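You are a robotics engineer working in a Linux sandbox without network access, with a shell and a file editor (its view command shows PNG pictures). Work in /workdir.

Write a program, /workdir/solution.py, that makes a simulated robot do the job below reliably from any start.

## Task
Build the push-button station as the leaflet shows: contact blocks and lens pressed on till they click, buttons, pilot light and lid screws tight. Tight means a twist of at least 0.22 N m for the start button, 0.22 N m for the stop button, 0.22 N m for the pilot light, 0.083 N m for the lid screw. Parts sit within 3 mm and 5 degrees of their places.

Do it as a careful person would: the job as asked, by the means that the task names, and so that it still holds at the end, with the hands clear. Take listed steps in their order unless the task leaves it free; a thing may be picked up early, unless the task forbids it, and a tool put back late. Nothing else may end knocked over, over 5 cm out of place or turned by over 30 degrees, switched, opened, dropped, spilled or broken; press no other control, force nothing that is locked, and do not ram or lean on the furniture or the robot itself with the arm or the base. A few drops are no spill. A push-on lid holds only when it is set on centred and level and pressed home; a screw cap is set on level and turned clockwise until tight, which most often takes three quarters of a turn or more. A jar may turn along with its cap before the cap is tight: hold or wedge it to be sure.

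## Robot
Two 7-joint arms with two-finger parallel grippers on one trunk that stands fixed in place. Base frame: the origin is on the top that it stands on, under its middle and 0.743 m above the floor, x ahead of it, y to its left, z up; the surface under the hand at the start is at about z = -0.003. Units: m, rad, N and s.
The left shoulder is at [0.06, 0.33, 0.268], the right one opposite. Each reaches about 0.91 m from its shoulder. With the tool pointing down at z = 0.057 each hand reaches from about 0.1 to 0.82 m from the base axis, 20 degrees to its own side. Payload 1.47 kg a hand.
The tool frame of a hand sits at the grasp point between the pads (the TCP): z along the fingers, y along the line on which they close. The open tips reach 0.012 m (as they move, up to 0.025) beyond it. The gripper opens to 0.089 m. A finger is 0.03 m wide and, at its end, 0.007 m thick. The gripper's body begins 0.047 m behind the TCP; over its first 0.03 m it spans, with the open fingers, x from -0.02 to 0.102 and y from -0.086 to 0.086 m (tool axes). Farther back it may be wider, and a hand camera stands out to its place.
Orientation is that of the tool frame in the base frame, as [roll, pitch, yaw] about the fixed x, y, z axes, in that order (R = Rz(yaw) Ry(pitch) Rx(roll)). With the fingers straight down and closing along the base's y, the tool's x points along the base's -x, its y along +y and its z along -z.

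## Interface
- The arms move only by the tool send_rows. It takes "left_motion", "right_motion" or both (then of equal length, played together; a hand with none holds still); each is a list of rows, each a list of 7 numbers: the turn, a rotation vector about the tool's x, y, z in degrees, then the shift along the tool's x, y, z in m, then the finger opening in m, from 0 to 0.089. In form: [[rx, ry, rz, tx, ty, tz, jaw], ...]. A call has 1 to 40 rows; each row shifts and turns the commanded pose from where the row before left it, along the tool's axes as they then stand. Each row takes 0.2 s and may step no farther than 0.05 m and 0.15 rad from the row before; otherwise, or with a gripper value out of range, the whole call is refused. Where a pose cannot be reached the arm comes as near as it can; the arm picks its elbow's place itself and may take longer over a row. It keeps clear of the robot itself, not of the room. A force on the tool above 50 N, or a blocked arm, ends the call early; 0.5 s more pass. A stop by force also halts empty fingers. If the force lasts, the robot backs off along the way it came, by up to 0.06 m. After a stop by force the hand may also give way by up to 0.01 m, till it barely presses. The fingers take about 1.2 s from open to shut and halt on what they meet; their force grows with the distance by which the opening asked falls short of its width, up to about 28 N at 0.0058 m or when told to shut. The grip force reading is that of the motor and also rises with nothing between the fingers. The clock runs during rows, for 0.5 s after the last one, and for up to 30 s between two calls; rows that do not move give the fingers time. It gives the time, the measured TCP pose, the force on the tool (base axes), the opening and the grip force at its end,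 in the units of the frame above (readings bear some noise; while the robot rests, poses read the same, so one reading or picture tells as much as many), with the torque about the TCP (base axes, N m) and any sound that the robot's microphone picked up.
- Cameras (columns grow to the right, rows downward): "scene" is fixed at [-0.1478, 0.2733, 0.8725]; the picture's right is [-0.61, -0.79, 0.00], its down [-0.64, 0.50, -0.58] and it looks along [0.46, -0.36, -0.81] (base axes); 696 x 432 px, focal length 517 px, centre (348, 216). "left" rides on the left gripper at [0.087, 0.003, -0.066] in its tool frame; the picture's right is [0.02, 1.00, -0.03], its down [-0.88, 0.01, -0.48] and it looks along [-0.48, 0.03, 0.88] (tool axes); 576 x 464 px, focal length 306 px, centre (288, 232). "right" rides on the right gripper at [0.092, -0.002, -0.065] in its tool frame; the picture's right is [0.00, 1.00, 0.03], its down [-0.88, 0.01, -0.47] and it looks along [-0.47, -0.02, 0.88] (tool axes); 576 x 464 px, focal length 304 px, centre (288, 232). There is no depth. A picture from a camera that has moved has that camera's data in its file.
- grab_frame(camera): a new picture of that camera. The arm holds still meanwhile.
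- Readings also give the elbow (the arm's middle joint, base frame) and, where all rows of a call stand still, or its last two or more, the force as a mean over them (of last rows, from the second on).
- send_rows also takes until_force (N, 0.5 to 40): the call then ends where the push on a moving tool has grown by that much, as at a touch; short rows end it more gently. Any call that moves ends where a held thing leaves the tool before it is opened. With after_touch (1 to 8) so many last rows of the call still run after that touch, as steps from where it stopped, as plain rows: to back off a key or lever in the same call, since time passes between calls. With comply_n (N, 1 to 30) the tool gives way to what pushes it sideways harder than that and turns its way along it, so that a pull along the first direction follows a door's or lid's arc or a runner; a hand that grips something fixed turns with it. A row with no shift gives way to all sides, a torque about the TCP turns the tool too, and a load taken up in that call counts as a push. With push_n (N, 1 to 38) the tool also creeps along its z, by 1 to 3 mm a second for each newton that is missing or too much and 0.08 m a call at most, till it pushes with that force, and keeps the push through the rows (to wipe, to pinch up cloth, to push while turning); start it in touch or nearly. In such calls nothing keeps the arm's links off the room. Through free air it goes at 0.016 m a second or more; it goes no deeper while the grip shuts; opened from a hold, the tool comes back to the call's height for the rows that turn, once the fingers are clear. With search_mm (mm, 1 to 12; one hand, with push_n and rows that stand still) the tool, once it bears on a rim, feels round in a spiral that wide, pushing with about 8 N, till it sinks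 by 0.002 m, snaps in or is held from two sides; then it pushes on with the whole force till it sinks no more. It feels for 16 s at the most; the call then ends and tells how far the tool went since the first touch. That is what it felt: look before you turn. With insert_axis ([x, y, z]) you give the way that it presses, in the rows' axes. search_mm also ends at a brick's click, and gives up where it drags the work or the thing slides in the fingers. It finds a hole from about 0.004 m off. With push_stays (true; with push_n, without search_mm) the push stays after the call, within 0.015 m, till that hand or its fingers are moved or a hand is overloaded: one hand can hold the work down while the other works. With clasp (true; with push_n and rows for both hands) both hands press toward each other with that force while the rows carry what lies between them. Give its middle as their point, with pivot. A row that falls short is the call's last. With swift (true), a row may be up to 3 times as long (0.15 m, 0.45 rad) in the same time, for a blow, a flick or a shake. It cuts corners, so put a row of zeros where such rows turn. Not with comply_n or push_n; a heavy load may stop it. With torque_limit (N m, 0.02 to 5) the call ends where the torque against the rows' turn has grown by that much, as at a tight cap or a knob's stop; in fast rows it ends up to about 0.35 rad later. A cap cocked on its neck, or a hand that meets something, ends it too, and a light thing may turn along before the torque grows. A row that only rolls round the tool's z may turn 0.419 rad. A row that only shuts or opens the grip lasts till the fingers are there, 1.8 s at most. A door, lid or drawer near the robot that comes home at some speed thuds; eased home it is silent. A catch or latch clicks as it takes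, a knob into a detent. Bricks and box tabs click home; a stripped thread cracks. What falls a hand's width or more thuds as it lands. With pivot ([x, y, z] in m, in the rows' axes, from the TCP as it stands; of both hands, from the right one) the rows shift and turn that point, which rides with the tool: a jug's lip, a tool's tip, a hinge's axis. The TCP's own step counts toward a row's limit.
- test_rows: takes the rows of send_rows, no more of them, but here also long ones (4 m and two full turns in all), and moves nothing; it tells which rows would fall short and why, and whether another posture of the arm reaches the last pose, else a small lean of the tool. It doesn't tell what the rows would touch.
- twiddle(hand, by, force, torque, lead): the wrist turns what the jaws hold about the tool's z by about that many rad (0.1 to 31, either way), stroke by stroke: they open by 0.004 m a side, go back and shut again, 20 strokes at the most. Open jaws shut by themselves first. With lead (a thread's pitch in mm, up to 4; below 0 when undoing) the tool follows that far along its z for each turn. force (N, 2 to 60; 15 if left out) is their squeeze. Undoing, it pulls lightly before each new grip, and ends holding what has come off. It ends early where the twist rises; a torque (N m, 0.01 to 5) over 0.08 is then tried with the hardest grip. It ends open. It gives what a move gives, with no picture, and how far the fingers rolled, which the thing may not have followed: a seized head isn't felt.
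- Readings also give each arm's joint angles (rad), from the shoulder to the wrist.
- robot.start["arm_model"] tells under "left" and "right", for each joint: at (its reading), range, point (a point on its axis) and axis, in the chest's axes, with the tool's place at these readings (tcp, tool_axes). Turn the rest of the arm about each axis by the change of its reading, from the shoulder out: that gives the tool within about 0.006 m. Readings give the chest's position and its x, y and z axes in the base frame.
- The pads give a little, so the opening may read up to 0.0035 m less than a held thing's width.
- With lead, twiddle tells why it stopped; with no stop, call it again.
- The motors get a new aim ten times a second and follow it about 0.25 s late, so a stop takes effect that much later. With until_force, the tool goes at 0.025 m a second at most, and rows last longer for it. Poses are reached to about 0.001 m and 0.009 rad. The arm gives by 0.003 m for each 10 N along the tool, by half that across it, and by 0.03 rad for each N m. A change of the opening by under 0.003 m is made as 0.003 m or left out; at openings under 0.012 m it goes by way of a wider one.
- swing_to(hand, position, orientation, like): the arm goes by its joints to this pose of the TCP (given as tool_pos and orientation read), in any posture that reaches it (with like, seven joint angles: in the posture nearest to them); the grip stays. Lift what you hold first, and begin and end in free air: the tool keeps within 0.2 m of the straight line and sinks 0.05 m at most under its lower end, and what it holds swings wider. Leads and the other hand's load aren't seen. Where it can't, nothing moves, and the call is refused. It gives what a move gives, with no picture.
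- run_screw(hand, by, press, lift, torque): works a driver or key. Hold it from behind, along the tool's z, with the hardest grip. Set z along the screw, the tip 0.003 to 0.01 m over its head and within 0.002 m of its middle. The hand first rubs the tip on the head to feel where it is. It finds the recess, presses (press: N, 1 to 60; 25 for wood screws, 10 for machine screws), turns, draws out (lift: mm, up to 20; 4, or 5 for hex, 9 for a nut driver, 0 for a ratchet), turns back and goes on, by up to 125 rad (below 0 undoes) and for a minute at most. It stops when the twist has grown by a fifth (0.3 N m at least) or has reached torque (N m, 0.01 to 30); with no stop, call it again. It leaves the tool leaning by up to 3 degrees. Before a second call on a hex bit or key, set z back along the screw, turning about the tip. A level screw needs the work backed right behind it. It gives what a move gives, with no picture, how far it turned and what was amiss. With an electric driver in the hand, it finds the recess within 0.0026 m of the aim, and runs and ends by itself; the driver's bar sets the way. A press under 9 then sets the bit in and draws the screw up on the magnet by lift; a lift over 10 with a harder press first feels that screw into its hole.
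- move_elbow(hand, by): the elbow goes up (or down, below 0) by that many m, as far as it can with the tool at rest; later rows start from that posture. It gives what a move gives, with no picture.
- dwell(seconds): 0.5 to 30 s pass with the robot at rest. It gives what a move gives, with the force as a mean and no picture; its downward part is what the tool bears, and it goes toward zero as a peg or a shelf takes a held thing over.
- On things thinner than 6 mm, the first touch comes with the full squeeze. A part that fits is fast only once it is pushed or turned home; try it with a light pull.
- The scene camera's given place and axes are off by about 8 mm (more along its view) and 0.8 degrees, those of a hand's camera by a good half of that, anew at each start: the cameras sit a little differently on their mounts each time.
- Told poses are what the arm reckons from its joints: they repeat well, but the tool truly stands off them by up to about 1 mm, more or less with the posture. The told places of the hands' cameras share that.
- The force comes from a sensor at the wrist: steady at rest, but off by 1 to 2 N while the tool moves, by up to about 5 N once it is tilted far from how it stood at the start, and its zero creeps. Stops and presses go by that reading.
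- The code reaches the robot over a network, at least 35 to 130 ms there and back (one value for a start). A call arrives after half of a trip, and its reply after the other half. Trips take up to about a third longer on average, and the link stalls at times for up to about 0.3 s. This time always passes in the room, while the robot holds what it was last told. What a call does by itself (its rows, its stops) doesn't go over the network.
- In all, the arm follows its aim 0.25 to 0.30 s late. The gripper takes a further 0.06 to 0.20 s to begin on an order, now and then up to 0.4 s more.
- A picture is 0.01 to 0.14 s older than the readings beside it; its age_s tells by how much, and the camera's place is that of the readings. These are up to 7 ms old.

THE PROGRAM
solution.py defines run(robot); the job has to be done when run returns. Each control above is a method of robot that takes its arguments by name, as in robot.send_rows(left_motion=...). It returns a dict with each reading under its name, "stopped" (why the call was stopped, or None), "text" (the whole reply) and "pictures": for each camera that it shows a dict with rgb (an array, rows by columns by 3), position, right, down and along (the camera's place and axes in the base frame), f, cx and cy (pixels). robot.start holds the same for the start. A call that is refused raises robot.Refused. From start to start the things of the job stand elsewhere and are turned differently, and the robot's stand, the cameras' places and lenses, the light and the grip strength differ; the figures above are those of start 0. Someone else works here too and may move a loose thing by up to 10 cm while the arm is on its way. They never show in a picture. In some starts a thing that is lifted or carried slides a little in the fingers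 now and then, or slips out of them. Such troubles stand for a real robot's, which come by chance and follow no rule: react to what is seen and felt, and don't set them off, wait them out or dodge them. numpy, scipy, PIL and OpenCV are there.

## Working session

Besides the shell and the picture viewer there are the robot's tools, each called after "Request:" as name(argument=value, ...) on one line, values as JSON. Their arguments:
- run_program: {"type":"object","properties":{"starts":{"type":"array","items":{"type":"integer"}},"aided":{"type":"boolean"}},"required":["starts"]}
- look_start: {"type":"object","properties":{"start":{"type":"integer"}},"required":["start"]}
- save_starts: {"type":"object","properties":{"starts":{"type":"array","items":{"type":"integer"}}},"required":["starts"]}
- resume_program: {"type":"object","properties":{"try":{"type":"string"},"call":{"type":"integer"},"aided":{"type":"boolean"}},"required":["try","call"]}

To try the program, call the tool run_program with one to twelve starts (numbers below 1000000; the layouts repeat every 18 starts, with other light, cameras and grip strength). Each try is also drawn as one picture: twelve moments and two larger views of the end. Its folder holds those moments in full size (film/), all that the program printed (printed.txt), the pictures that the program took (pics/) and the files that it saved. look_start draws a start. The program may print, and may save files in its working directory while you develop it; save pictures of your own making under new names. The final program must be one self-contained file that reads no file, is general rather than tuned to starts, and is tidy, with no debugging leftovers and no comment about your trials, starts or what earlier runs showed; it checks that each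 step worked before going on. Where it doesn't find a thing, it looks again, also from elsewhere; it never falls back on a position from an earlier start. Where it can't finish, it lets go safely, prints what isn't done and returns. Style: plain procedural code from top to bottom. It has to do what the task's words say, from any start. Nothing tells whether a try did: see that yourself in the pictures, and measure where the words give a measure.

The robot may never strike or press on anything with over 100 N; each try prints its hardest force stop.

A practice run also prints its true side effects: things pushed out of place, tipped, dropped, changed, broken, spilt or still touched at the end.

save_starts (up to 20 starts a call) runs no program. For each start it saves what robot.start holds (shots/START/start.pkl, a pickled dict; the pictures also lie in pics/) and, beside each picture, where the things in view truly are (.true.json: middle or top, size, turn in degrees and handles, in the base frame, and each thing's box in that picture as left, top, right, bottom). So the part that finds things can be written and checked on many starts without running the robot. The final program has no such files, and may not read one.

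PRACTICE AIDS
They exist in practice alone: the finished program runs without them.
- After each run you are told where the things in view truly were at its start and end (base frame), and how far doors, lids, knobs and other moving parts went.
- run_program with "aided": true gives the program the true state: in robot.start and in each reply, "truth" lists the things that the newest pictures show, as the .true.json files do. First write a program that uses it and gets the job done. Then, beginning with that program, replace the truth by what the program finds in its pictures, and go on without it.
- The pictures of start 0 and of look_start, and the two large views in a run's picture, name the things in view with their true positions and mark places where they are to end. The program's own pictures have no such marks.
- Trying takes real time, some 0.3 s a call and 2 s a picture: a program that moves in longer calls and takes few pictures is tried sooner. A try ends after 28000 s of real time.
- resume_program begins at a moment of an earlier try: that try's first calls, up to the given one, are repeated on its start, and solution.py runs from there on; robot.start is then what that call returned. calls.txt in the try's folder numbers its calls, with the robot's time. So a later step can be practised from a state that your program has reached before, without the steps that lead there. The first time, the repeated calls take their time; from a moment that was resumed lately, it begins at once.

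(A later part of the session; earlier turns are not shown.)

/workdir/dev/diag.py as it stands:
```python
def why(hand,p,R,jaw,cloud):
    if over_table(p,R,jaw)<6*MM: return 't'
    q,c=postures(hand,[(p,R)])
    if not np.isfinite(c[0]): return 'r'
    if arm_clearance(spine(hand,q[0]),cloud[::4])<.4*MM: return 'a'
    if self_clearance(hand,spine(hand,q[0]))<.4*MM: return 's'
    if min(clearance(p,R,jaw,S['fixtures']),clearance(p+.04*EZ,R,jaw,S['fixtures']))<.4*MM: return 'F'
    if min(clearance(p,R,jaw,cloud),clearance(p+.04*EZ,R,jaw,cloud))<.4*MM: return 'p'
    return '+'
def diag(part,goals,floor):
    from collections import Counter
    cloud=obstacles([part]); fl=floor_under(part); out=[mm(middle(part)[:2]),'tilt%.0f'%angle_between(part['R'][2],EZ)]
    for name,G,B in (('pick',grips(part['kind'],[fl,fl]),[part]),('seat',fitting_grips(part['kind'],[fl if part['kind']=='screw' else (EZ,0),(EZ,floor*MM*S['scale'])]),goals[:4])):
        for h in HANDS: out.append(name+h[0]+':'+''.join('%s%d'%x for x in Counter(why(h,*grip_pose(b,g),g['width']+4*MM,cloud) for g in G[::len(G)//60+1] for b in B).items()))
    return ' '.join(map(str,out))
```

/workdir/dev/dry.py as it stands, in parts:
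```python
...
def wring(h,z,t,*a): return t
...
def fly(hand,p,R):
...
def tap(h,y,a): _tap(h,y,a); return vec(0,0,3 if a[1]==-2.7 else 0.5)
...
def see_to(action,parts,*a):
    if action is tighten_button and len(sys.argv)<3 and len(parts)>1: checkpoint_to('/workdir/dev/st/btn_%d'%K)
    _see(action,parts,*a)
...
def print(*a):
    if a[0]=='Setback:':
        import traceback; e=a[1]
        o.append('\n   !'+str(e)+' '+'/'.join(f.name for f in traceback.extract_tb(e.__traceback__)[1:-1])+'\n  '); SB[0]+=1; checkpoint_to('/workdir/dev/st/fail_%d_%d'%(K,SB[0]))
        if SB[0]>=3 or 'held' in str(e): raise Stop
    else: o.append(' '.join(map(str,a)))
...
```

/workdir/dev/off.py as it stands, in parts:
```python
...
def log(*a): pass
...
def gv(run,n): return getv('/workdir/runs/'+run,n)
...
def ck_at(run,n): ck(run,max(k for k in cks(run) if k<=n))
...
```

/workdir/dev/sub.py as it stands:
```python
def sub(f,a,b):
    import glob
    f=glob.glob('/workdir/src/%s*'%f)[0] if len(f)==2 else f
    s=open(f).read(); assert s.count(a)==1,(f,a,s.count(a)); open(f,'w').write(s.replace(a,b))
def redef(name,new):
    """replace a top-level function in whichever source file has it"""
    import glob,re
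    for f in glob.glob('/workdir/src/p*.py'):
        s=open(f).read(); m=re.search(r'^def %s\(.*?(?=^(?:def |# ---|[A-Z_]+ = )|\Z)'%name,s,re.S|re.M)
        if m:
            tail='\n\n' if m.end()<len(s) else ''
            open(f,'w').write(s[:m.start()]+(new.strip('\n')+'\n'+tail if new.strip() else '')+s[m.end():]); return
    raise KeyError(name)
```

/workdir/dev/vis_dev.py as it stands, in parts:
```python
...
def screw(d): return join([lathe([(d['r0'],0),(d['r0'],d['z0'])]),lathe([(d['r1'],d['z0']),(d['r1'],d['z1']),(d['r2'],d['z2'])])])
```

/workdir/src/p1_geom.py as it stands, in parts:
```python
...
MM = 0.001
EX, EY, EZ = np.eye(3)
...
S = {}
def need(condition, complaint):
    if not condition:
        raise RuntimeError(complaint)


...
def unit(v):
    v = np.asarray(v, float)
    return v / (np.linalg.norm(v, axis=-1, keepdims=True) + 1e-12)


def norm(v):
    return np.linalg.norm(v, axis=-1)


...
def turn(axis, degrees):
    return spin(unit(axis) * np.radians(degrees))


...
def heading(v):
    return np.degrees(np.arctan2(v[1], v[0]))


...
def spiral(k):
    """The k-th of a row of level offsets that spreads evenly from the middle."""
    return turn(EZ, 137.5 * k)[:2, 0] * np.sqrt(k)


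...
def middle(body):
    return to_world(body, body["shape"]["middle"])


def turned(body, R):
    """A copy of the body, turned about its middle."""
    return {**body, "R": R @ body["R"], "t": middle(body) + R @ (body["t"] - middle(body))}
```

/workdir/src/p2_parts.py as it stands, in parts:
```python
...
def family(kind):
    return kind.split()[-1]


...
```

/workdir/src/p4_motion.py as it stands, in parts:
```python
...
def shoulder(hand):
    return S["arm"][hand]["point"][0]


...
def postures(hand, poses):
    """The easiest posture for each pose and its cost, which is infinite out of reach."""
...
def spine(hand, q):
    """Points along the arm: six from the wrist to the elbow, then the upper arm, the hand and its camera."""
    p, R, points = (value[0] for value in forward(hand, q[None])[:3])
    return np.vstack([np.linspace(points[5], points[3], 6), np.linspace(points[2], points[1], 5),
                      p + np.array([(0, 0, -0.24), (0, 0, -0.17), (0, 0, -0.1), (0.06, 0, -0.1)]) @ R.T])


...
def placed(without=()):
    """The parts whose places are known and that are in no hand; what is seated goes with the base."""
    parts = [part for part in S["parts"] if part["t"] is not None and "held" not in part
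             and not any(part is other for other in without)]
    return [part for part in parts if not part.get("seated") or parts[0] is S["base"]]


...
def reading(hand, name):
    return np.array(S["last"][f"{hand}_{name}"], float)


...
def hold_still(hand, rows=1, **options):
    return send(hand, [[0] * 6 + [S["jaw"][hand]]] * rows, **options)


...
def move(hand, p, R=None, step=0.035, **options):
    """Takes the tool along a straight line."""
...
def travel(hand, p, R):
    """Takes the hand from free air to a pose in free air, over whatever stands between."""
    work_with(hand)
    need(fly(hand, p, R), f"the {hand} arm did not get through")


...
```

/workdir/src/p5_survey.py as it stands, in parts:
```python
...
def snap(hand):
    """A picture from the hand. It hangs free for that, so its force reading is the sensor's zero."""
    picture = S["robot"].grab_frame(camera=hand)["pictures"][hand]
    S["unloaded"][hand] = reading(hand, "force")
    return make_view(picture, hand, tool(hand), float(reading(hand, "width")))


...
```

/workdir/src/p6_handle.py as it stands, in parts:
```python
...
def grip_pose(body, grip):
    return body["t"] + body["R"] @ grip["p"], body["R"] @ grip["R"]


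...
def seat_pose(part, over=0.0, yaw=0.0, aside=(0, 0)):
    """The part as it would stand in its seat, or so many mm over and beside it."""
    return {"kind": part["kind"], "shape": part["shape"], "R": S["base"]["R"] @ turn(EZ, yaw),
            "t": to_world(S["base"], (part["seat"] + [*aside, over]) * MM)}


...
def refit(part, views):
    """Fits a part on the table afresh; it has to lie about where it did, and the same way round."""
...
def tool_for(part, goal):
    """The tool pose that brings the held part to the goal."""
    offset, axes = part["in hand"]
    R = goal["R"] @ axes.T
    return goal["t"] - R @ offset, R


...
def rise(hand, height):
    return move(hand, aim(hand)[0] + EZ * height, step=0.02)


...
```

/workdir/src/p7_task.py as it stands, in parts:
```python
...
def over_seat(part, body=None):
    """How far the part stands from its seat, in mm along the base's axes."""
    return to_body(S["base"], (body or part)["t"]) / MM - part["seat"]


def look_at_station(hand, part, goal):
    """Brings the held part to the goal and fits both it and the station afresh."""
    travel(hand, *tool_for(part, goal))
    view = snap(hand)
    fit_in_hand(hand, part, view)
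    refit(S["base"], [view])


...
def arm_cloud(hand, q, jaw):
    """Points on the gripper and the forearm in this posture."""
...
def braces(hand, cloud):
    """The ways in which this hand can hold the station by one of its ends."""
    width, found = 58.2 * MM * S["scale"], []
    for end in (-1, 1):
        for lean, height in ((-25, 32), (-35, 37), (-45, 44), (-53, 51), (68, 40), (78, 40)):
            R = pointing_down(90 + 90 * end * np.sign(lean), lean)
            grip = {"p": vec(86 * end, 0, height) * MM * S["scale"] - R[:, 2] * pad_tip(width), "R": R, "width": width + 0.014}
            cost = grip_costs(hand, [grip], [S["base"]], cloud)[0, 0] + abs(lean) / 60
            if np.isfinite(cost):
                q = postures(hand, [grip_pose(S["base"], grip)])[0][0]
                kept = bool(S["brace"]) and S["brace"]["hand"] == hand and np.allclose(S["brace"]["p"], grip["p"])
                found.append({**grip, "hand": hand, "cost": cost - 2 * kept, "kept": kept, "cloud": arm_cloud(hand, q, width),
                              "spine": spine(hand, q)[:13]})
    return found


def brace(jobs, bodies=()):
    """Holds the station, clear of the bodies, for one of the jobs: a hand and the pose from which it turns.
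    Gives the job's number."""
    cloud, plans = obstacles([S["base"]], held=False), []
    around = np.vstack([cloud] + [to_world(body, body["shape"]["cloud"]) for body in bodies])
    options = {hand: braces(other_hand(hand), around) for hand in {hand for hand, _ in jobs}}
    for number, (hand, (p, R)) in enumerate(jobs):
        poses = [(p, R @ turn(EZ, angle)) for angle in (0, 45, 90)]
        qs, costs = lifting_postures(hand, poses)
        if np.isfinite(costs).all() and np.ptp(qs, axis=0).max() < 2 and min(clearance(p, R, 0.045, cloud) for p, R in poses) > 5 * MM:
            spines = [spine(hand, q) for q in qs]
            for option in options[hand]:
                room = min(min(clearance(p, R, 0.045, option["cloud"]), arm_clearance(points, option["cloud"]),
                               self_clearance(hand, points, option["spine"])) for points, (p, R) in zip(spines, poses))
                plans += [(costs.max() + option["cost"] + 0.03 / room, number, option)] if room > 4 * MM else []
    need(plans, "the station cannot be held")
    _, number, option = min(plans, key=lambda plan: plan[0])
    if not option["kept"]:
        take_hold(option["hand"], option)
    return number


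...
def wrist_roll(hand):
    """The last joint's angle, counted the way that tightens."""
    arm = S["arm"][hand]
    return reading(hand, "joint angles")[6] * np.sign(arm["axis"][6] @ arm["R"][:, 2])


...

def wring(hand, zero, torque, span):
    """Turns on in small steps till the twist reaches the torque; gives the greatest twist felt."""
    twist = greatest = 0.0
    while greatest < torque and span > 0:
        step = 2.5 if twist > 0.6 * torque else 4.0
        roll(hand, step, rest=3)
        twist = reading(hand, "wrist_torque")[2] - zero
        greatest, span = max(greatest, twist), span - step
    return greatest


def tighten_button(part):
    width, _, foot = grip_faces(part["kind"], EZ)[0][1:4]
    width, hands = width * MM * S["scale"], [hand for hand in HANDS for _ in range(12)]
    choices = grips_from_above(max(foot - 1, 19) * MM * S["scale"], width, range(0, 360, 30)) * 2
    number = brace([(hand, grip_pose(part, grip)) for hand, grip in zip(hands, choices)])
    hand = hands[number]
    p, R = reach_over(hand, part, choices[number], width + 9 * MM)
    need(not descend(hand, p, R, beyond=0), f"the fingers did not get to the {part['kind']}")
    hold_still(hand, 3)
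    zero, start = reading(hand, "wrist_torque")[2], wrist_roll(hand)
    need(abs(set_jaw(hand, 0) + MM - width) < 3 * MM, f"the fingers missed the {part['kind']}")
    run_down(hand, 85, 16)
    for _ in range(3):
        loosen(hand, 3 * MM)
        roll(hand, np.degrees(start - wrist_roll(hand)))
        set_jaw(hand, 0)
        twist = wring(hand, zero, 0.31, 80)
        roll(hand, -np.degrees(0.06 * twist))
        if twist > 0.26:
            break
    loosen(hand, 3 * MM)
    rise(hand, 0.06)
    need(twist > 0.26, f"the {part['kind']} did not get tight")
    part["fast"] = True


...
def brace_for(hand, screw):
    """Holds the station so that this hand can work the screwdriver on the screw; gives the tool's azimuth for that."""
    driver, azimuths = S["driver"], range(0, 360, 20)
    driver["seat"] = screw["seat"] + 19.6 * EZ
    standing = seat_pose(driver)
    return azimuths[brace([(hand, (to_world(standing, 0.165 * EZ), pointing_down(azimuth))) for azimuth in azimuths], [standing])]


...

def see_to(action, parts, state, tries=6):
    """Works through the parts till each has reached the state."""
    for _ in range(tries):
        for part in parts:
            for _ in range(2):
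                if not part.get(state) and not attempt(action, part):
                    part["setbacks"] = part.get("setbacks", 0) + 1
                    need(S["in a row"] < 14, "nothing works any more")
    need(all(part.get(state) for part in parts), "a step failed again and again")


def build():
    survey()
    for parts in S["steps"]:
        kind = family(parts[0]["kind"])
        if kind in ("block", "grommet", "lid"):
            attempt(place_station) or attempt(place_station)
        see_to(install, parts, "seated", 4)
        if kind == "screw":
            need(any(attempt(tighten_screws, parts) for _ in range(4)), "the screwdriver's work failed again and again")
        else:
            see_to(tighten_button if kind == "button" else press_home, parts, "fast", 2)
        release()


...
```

```bash
cd /workdir && cat dev/tp.py; python dev/tp.py 044_start24 | cut -c1-2600
```

```text
import sys,re
for run in sys.argv[1:]:
    L=open(f'/workdir/runs/{run}/log.txt').read().split('\n'); on=False; out=[]; prev=''
    for l in L:
        if l.startswith('=='): on='tighten_screws' in l; 
        if l.startswith('!!') and on: out.append('\n'+l)
        if not on: continue
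        if 'brace' in l and '#' in l: out.append('\n>')
        if 'inhand driver' in l: out.append('IH'+l.split('driver')[1].replace(' ',''))
        m=re.search(r'over driver \[(.*?)\]',l)
        if m:
            v=[float(x) for x in m.group(1).split(',')]
            if 'until_force' in prev: out.append('(%.1f,%.1f)%.1f'%tuple(v))
            else:
                T=re.search(r' T \[(.*?)\]',prev); t=float(T.group(1).split(',')[2]) if T else 0
                out.append('s%.1f/%d%s'%(v[2],t*1000,'*' if 'stopped' in prev else ''))
        if '# wring' in l: out.append('W'+l.split()[-1])
        if not l.startswith('  '): prev=l
    print(run,' '.join(out))
044_start24 
> 
> 
!! Setback: the right arm did not get through IH[-0.1,0.1,-0.7][0.0,0.2,0.0]0.8 
> 
> IH[0.2,0.2,-0.4][-0.2,0.1,-0.2]0.76 (0.3,-3.4)3.2 (-1.2,1.0)1.0 s0.5/30 (-1.4,1.0)0.6 s-0.5/40 (-1.3,1.7)-2.4 (-1.1,1.2)-2.1 (-2.1,0.9)-1.2 (-1.1,1.6)-3.0 (-1.2,0.7)-2.0 (-1.4,1.3)-3.1 (-2.2,3.2)0.2 s-0.4/40 (-1.5,2.6)-0.6 s-3.2/40 (-1.5,2.3)-3.2 s-3.5/40 (-1.4,2.3)-3.4 s-3.6/40 (-1.6,2.1)-3.8 s-4.0/30 (-1.9,2.4)-3.3 s-3.9/40 (-1.6,2.1)-7.3 (-1.4,2.2)-7.6 (-1.8,2.1)-7.2 (-1.3,2.5)-7.6 (-4.4,3.1)-5.4 (0.6,-0.0)-5.6 (-2.4,4.9)-5.4 (-3.4,1.2)-5.9 (-1.3,2.4)-7.3 (-4.2,3.2)-5.4 (-0.8,0.8)-7.1 (-0.9,5.0)-5.7 (-4.2,1.1)-5.5 (-1.1,0.8)-7.4 (-3.9,5.3)-8.6 (-1.2,-1.0)-5.7 (0.8,5.3)-5.5 (-5.2,1.9)-5.6 (-0.8,0.9)-8.6 
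!! Setback: a screw did not get tight IH[-0.6,-0.1,-6.0][-0.1,-0.3,-0.1]0.78 
> 
> 
!! Setback: the right arm did not get through IH[-0.2,-0.6,0.1][0.5,0.5,0.3]0.79 
> 
> IH[0.0,-0.3,-0.2][0.5,-0.1,0.3]0.8 (0.1,-1.6)2.0 (-0.7,0.4)-0.1 s-1.5/30 (-0.6,0.1)-1.3 s-1.3/30 (-1.1,0.2)-1.5 s-1.7/30 (-1.2,0.5)-1.3 s-2.0/40 (-1.7,0.4)-1.8 s-2.1/40 (-1.8,0.5)-1.2 s-2.5/30 (-2.2,0.3)-2.2 s-2.6/40 (-2.4,0.5)-2.2 s-2.9/30 (-2.5,0.4)-1.6 s-2.9/40 (-2.6,0.4)-3.0 W0.14 s-3.3/170 s-3.3/170 
> IH[-0.1,0.2,0.1][-0.6,0.5,-0.4]0.76 (0.2,-2.2)2.9 (-1.1,0.3)0.8 s-0.2/0 (-0.7,0.0)-0.2 s-0.4/40 (-1.1,0.1)-0.3 s-0.5/30 (-1.0,-0.4)-0.6 s-0.8/30 (-0.9,0.1)-0.8 s-1.0/40 (-1.6,-0.3)-0.7 s-1.1/40 (-2.0,-0.1)-1.2 s-1.6/40 (-2.2,0.1)-1.4 s-1.7/40 (-2.1,-0.3)-1.7 s-2.0/40 (-2.0,-0.1)-2.0 s-2.1/40 (-2.1,-0.2)-2.0 s-2.2/40 (-1.2,0.0)-3.9 (-4.7,1.1)-1.4 s-1.8/30 (-4.0,0.0)-1.6 s-1.8/50 (-4.7,0.1)-1.6 s-1.8/30 (-3.8,-0.9)-2.2 s-4.9/20 (-4.7,-0.6)-1.7 (-3.6,-0.1)-2.4 (-4.7,-2.0)-1.8 (-2.2,0.1)-4.8 s-5.0/20 (-2.1,0.3)-3.7 s-5.2/40 (-2.6,-0.4)-4.4 s-5.5/40 (-2.3,-0.2)-5.4 W0.12 s-5.7/150 s-5.7/150 IH[-0.9,0.0,-0.6][-0.4,0.6,-0.3]0.7
```

```bash
cd /workdir && python - <<'E'
exec(open('dev/sub.py').read())
redef('drive','''
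def find_recess(hand, yaw):
    """Looks at the screw and taps about on its head till the tip sinks in; gives where it rests."""
    look_at_station(hand, S["driver"], seat_pose(S["driver"], 20, yaw))
    S["twist"] = reading(hand, "wrist_torque")[2]
    top, misses = tap(hand, yaw, (0, -2.7))[2], 0
    while misses < 18:
        tip = tap(hand, yaw, 0.9 * spiral(misses))
        top, misses = max(top, tip[2]), (misses + 1) * (tip[2] < top + 0.7)
        if 1.3 < top - tip[2] < 3.45:
            return tip
    raise RuntimeError("the screwdriver did not find a screw's recess")


def quarter_turns(hand, yaw, tip):
    """Turns the screw a few times, as long as the tip falls back into the recess; tells whether it got tight."""
    for _ in range(7):
        rise(hand, -4 * MM)
        if move(hand, *tool_for(S["driver"], seat_pose(S["driver"], tip[2] - 4, yaw - 90, tip[:2])), torque_limit=0.06)["stopped"]:
            rise(hand, -6 * MM)
            if wring(hand, S["twist"], 0.135, 36) > 0.11 and over_seat(S["driver"])[2] < -1:
                return True
        depth, tip = over_seat(S["driver"])[2], tap(hand, yaw, tip[:2])
        if not -0.8 < tip[2] - depth < 1.5:
            break
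    return False


def drive(hand, screw):
    """Runs a screw in till it is tight, while the other hand holds the station."""
    yaw = brace_for(hand, screw) - heading(tool_for(S["driver"], S["base"])[1][:, 0])
    screw["fast"] = any(quarter_turns(hand, yaw, find_recess(hand, yaw)) for _ in range(9))
    rise(hand, 0.03)
    need(screw["fast"], "a screw did not get tight")
''')
sub('p7','''plans += [(costs.max() + option["cost"] + 0.03 / room, number, option)] if room > 4 * MM else []''',
'''crossed = (option["pose"][0] - p) @ unit(shoulder(hand) - shoulder(option["hand"])) > 0.03
                plans += [(costs.max() + option["cost"] + 0.045 / room + 2 * crossed, number, option)] if room > 4 * MM else []''')
sub('p7','''                q = postures(hand, [grip_pose(S["base"], grip)])[0][0]
''','''                pose = grip_pose(S["base"], grip)
                q = postures(hand, [pose])[0][0]
''')
sub('p7','''found.append({**grip, "hand": hand, "cost": cost - 2 * kept, "kept": kept, "cloud": arm_cloud(hand, q, width),
                              "spine": spine(hand, q)[:13]})''','''found.append({**grip, "hand": hand, "pose": pose, "cost": cost - 2 * kept, "kept": kept,
                              "cloud": arm_cloud(hand, q, width), "spine": spine(hand, q)[:13]})''')
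sub('p4','''    need(fly(hand, p, R), f"the {hand} arm did not get through")''','''    arrived = fly(hand, p, R)
    if S["brace"] and not arrived:
        S["avoid"].append((S["brace"]["hand"], *S["brace"]["pose"]))
    need(arrived, f"the {hand} arm did not get through")''')
sub('p7','for _ in range(4)), "the screwdriver','for _ in range(8)), "the screwdriver')
sub('p7','''        see_to(install, parts, "seated", 4)''','''        see_to(install, parts, "seated")''')
sub('p7','''press_home, parts, "fast", 2)''','''press_home, parts, "fast")''')
sub('p7','''def see_to(action, parts, state, tries=6):
    """Works through the parts till each has reached the state."""
    for _ in range(tries):''','''def see_to(action, parts, state):
    """Works through the parts till each has reached the state."""
    for _ in range(5):''')
# one zero of the twist sensor, taken with each picture
sub('p7','''    S["twist"] = reading(hand, "wrist_torque")[2]
''','')
sub('p7','wring(hand, S["twist"], 0.135, 36)','wring(hand, 0.135, 36)')
sub('p7','def wring(hand, zero, torque, span):','def wring(hand, torque, span):')
sub('p7','''twist = reading(hand, "wrist_torque")[2] - zero''','''twist = reading(hand, "wrist_torque")[2] - S["untwisted"]''')
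sub('p7','''    hold_still(hand, 3)
    zero, start = reading(hand, "wrist_torque")[2], wrist_roll(hand)
''','''    start = wrist_roll(hand)
''')
sub('p7','wring(hand, zero, 0.31, 80)','wring(hand, 0.31, 80)')
sub('p5','''    """A picture from the hand. It hangs free for that, so its force reading is the sensor's zero."""''','''    """A picture from the hand. It hangs free for that, so its force and twist readings are the sensor's zero."""''')
sub('p5','''    S["unloaded"][hand] = reading(hand, "force")
''','''    S["unloaded"][hand], S["untwisted"] = reading(hand, "force"), reading(hand, "wrist_torque")[2]
''')
E
grep -n "unloaded" dev/*.py | head; cat dev/dry.py | head -80
```

```text
dev/dry.py:118:    K=k; layout(k); S.update(unloaded={h:np.zeros(3) for h in HANDS},brace=None,heard='',avoid=[],shaken=False); S['handles']=[pickle.load(open('/workdir/dev/st/drivers.pkl','rb'))[k]['t']]; S['robot']=Fake(); N=[0]; SB=[0]; H=[0]; b=S['base']
exec(open('/workdir/dev/off.py').read())
exec(open('/workdir/dev/diag.py').read())
o=[]
def frames():
    f=sys._getframe(1); out=[]
    while f: out.append(f); f=f.f_back
    return out
def ctx(): 
    fs=frames(); k=[f.f_locals['part']['kind'] for f in fs if f.f_code.co_name in('install','tighten_button','pick','set_down')]
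    return '/'.join(f.f_code.co_name for f in fs if f.f_code.co_filename[:2] in('p5','p6','p7') and f.f_code.co_name not in('attempt','see_to','build','run','<listcomp>','<genexpr>','take'))+':'+''.join(k[:1])
class Fake:
    class Refused(Exception): pass
    def __init__(s):
        s.q={h:reading(h,'joint angles') for h in HANDS}; s.pose={h:tool(h) for h in HANDS}; s.w={h:OPEN for h in HANDS}; s.n=0
        for h in HANDS: s.q[h]=inverse(h,s.pose[h][0][None],s.pose[h][1][None],s.q[h][None],5)[0][0]
    def reply(s,stopped=None):
        r={'stopped':stopped,'heard':'snap'}; s.n+=1
        for h in HANDS: r.update({h+'_tool_pos':s.pose[h][0],h+'_orientation':Rotation.from_matrix(s.pose[h][1]).as_euler('xyz'),h+'_force':[0,0,0],h+'_wrist_torque':[0,0,0],h+'_width':s.w[h],h+'_joint angles':s.q[h]})
        d=norm(spine('left',s.q['left'])[:13,None]-spine('right',s.q['right'])[:13]).min()
        if d<0.15: warn('near%.0f'%(d*1000))
        return r
    def send_rows(s,left_motion=None,right_motion=None,**k):
        h='left' if left_motion else 'right'; p,R=s.pose[h]; rows=left_motion or right_motion; last=(p,R); worst=0
        for i,row in enumerate(rows):
            p=p+R@row[3:6]; R=R@spin(np.radians(row[:3]))
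            if i==len(rows)-1 or norm(p-last[0])>0.06 or norm(rotvec(R.T@last[1]))>0.5:
                q,m=inverse(h,p[None],R[None],s.q[h][None],5); s.q[h]=q[0]; last=(p,R); worst=max(worst,m[0])
        if worst>2*MM: warn('miss%.0f%s'%(worst*1000,s.q[h].round(1).tolist()))
        s.pose[h]=p,R
        if row[6]>0: s.w[h]=row[6]
        elif sys._getframe(4).f_code.co_name=='set_jaw':
            for f in frames():
                if f.f_code.co_name=='take_hold': s.w[h]=0.057*S['scale']; break
                if f.f_code.co_name=='grasp': s.w[h]=f.f_locals['grip']['width']-MM; break
                if 'width' in f.f_locals: s.w[h]=f.f_locals['width']-MM; break
        return s.reply('tq' if 'torque_limit' in k else None)
    def swing_to(s,hand,position,like,orientation):
        s.q[hand]=np.array(like); s.pose[hand]=np.array(position),Rotation.from_euler('xyz',orientation).as_matrix(); return s.reply()
    def run_screw(s,hand,**k):
        s.pose[hand]=s.pose[hand][0]-0.008*EZ,s.pose[hand][1]; return s.reply('grown')
def warn(w):
    c=ctx()
    if not any(x.endswith(c) and x[:4]==w[:4] for x in o[-3:]): o.append(w+'@'+c)
def snap(h): return {}
def refit(p,v): follow_base()
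def fit_in_hand(*a): pass
def carve(v): pass
def wring(h,z,t,*a): return t
def confirm_seat(hand,part):
    part.update(seat_pose(part),seated=True)
    if part['kind']=='lid':
        n=sum(v is not None for v in [view_from(hand,middle(part),0.2,(0,14,-10,28),range(f,f+90,20)) for f in (0,120,240)])
        if n<2: o.append('lidviews%d'%n)
        S['base'].update(kind='box',shape=S['shapes']['box'])
def spot_driver(places):
    t=pickle.load(open('/workdir/dev/st/drivers.pkl','rb'))[K]; foot=vec(*t['t'][:2],S['table'])
    n=sum(v is not None for v in [view_from(nearest_hand(foot),foot+0.15*EZ,0.22,(-28,-14,0),range(f,f+90,20)) for f in (0,120,240)])
    if n<2: o.append('driverviews%d'%n)
    S['stand']=t; S['driver'].update(S['stand']); map_fixtures(); return True
def survey(): pass
_take=take
def take(part,plan):
    N[0]+=1
    if plan[0]>9 or part['kind'] in('base','screw'): o.append('%s:%.1f%s'%(part['kind'],plan[0],(plan[1] or '-')[0]))
    if not np.isfinite(plan[0]) and 'seat' in part:
        kind=family(part['kind']); floor,sym=FITS[kind][3:]; o.append(diag(part,[seat_pose(part,8*(kind=='screw'),y) for y in range(0,360,max(sym,90))],floor))
    if part is S['base'] and plan[3]: o.append('->(%.0f,%.0f,%.0f)'%(*plan[3]['t'][:2]*1000,heading(plan[3]['R'][:,0])))
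    return _take(part,plan)
_cl=clearing
def clearing(p):
    t=time.time(); r=_cl(p); o.append('[clear %s %.1f %.0fs]'%(p['kind'],r[0],time.time()-t)); return r
_sw=swing
def swing(h,q,pose=None,splits=3):
    if splits==3:
        f=sys._getframe(2).f_locals
        if f.get('room',1)<0.01 or f.get('height',0)>0.3 and f['p'][2]<0.25 and f['start'][0][2]<0.25: H[0]+=1
    return _sw(h,q,pose,splits)
_fly=fly
def fly(hand,p,R):
    if _fly(hand,p,R): return True
```

```bash
cd /workdir && sed -n 80,140p dev/dry.py | cut -c1-260; sed -i 's/def wring(h,z,t,\*a): return t/def wring(h,t,*a): return t/' dev/dry.py
```

```text
    if _fly(hand,p,R): return True
    cloud,start,q0=obstacles(coarse=True),tool(hand),reading(hand,'joint angles'); q1=postures(hand,[(p,R)])[0][0]; w=[]
    for height in (0.09,0.15,0.25,0.39):
        a,b=raised(hand,start,q0,S['table']+height),raised(hand,(p,R),q1,S['table']+height); qa,qb=follow(hand,q0,start,a),follow(hand,q1,(p,R),b)
        if qb is None: w.append('qb'); continue
        x='qa,'*(qa is None); qa=q0 if qa is None else qa
        path=np.linspace(qa,qb,20); P,A=forward(hand,path)[:2]; sp=[spine(hand,q) for q in path]
        pc=[path_clearance(hand,[u],[v],cloud) for u,v in zip(P,A)]; ac=[arm_clearance(u,cloud) for u in sp]; sc=[self_clearance(hand,u)+.015 for u in sp]
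        for n,c in (('p',pc),('a',ac),('s',sc),('z',P[:,2]-S['table']-.04)):
            if min(c)<0.005: x+='%s%.0f@%d,'%(n,min(c)*1000,np.argmin(c))
        w.append(x+'up,'*(not is_clear(hand,start,a,cloud))+'down'*(not is_clear(hand,b,(p,R),cloud)))
    o.append('\n   FLY %s %s lean%.0f -> %s lean%.0f %s %s\n  '%(hand,mm(start[0]),angle_between(start[1][:,2],-EZ),mm(p),angle_between(R[:,2],-EZ),' | '.join(w),ctx()))
    S['flyargs']=(hand,p,R); checkpoint_to('/workdir/dev/st/fly_%d'%K)
    if sys._getframe(1).f_code.co_name=='park':
        S['robot'].q[hand]=q1; S['robot'].pose[hand]=(p,R); S['last']=S['robot'].reply(); return True
    return False
_br=brace
def brace(*a):
    old=S['brace']; r=_br(*a)
    o.append('keep' if old is S['brace'] else 'B%s%.0f'%(S['brace']['hand'][0],angle_between(S['brace']['R'][:,2],-EZ))); return r
_tap=tap
def tap(h,y,a): _tap(h,y,a); return vec(0,0,3 if a[1]==-2.7 else 0.5)
_see=see_to
def see_to(action,parts,*a):
    if action is tighten_button and len(sys.argv)<3 and len(parts)>1: checkpoint_to('/workdir/dev/st/btn_%d'%K)
    _see(action,parts,*a)
_p=print
class Stop(Exception): pass
def print(*a):
    if a[0]=='Setback:':
        import traceback; e=a[1]
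        o.append('\n   !'+str(e)+' '+'/'.join(f.name for f in traceback.extract_tb(e.__traceback__)[1:-1])+'\n  '); SB[0]+=1; checkpoint_to('/workdir/dev/st/fail_%d_%d'%(K,SB[0]))
        if SB[0]>=3 or 'held' in str(e): raise Stop
    else: o.append(' '.join(map(str,a)))
def checkpoint_to(path):
    d=os.getcwd(); os.chdir(os.path.dirname(path)); checkpoint(os.path.basename(path)); os.chdir(d)
def prepare(k):
    global K,N,SB,H
    K=k; layout(k); S.update(unloaded={h:np.zeros(3) for h in HANDS},brace=None,heard='',avoid=[],shaken=False); S['handles']=[pickle.load(open('/workdir/dev/st/drivers.pkl','rb'))[k]['t']]; S['robot']=Fake(); N=[0]; SB=[0]; H=[0]; b=S['base']
    o[:]=['(%.0f,%.0f,%.0f)'%(*b['t'][:2]*1000,heading(b['R'][:,0]))]; S['last']=S['robot'].reply(); park(other_hand(S['working'])); del o[1:]
if __name__=='__main__' and len(sys.argv)>1:
  for k in eval(sys.argv[1]):
    prepare(k); t=time.time()
    if len(sys.argv)>2:
        restore(None,'/workdir/dev/st/ck_btn_%d.gz'%k); S['robot']=Fake(); S['steps']=[s for s in S['steps'] if s[0]['seat'][2]>40 and 'plate' not in s[0]['kind']]; b=S['base']; o.append('(%.0f,%.0f,%.0f)'%(*b['t'][:2]*1000,heading(b['R'][:,0])))
    S['in a row']=0
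    try: build(); park(S['working'])
    except (Stop,RuntimeError) as e: o.append('STOP')
    _p(k,'%.0fs'%(time.time()-t),'takes',N[0],'calls',S['robot'].n,'high',H[0],*o,flush=True)
```

```bash
cd /workdir && cat > dev/t35.py <<'E'
exec(open('dev/off.py').read())
import re
def cases(run):
    out=[];n=None;first=False;at=None
    for l in open('runs/%s/log.txt'%run):
        m=re.match(r'(\d+) snap',l)
        if m: n=int(m.group(1))
        if l.startswith('== install'): first=True; at=None
        if l.startswith('!!'): return out
        m=re.match(r'   # take ([a-z ]+) \S+ \w+ (\[[^]]*\])',l)
        if m: at=np.array(eval(m.group(2)))*MM
        m=re.match(r'   # refit ([a-z ]+) \[',l)
        if m and first and at is not None: out.append((n,m.group(1),at)); first=False
    return out
rng=np.random.default_rng(1)
for run in sys.argv[1:]:
    o=[]
    for n,kind,at in cases(run):
        ck_at(run,n); v=gv(run,n); p=min((p for p in S['parts'] if p['kind']==kind and p['t'] is not None),key=lambda p:norm(middle(p)-at))
        d=S['level'][v['hand']]-S['table']; S['table']+=d
        for q in placed(): q['t']=q['t']+EZ*d
        T=time.time()
        try: refit(p,[v]); r=''
        except RuntimeError as e: o.append('\n  !%d %s\n'%(n,e)); continue
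        T=time.time()-T; t0,R0,m0=p['t'].copy(),p['R'].copy(),middle(p)
        for dist in (9,14,25):
            p.update(t=t0+turn(EZ,rng.uniform(0,360))@EX*dist*MM,R=R0); p.update(turned(p,turn(EZ,rng.uniform(-20,20)))); p.pop('hint',0)
            try: refit(p,[v]); r+='.' if norm(middle(p)-m0)<1.5*MM else 'B%.2f'%p['mark']
            except RuntimeError: r+='-' if 'hint' in p else 'o' if norm(middle(p)-m0)<1.5*MM else 'b%.2f'%p['mark']
        o.append('%s:%s(%.1f)'%(family(kind)[:3],r,T))
    print(run,*o,flush=True)
E
export OMP_NUM_THREADS=1 OPENBLAS_NUM_THREADS=1; (python dev/t35.py 044_start24 044_start20 044_start22 044_start27 040_start4 040_start1 > dev/a.out 2>&1 & python dev/t35.py 041_start14 041_start8 041_start11 041_start13 041_start0 040_start14 > dev/b.out 2>&1; wait; cat dev/a.out dev/b.out)
```

```text
044_start24 blo:oob0.47(0.4) blo:.oo(0.2) blo:..-(0.2) blo:..o(0.2) blo:..b0.47(0.2) blo:o.o(0.2) gro:.o-(0.2) gro:..o(0.2) lid:..o(0.1) pla:oob0.31(0.2) pla:o.b0.29(0.2) pla:.oo(0.2) but:..o(0.1) but:..o(0.1) but:o.-(0.2) scr:.oo(0.2) scr:-.-(0.3)
044_start20 blo:..-(0.2) blo:.ob0.57(0.2) blo:o.-(0.2) blo:.b0.80o(0.2) blo:.b0.65b0.33(0.2) blo:..b0.34(0.2) gro:.oo(0.2) gro:o--(0.2)
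044_start22 blo:..-(0.2) blo:b0.50.-(0.2) 
  !171 the red block lies otherwise than it seemed to

044_start27 blo:..-(0.2) blo:o.b0.62(0.2) blo:..b0.55(0.2) blo:.ob0.31(0.2) blo:..-(0.2) blo:..-(0.2) gro:.o-(0.2)
040_start4 gro:.o-(0.2) gro:ooo(0.2)
040_start1 gro:oo-(0.2) gro:..b0.28(0.2)
041_start14 lid:ooo(0.1) pla:.o-(0.2)
041_start8 lid:..o(0.1) pla:..b0.31(0.2) pla:..b0.28(0.2) pla:o.b0.34(0.2) but:..o(0.1)
041_start11 lid:..o(0.1) pla:..b0.33(0.2) pla:oob0.36(0.2) pla:o.b0.37(0.2) but:..o(0.1) but:..o(0.1) but:o.o(0.2) scr:b0.47b0.39b0.43(0.2) scr:.ob0.27(0.2)
041_start13 lid:..o(0.1) len:..o(0.1) pla:.ob0.26(0.2) pla:o.b0.31(0.2) but:..o(0.1) but:..o(0.1) but:..o(0.2) scr:-B0.28-(0.2) scr:o.-(0.2)
041_start0 lid:..o(0.1) pla:..o(0.2) pla:..o(0.2) pla:o.o(0.2) but:..o(0.1) but:..o(0.1) but:..o(0.2)
040_start14 gro:.o-(0.2) gro:..o(0.2) lid:..o(0.1) pla:o.b0.35(0.2) pla:..b0.32(0.2)
```

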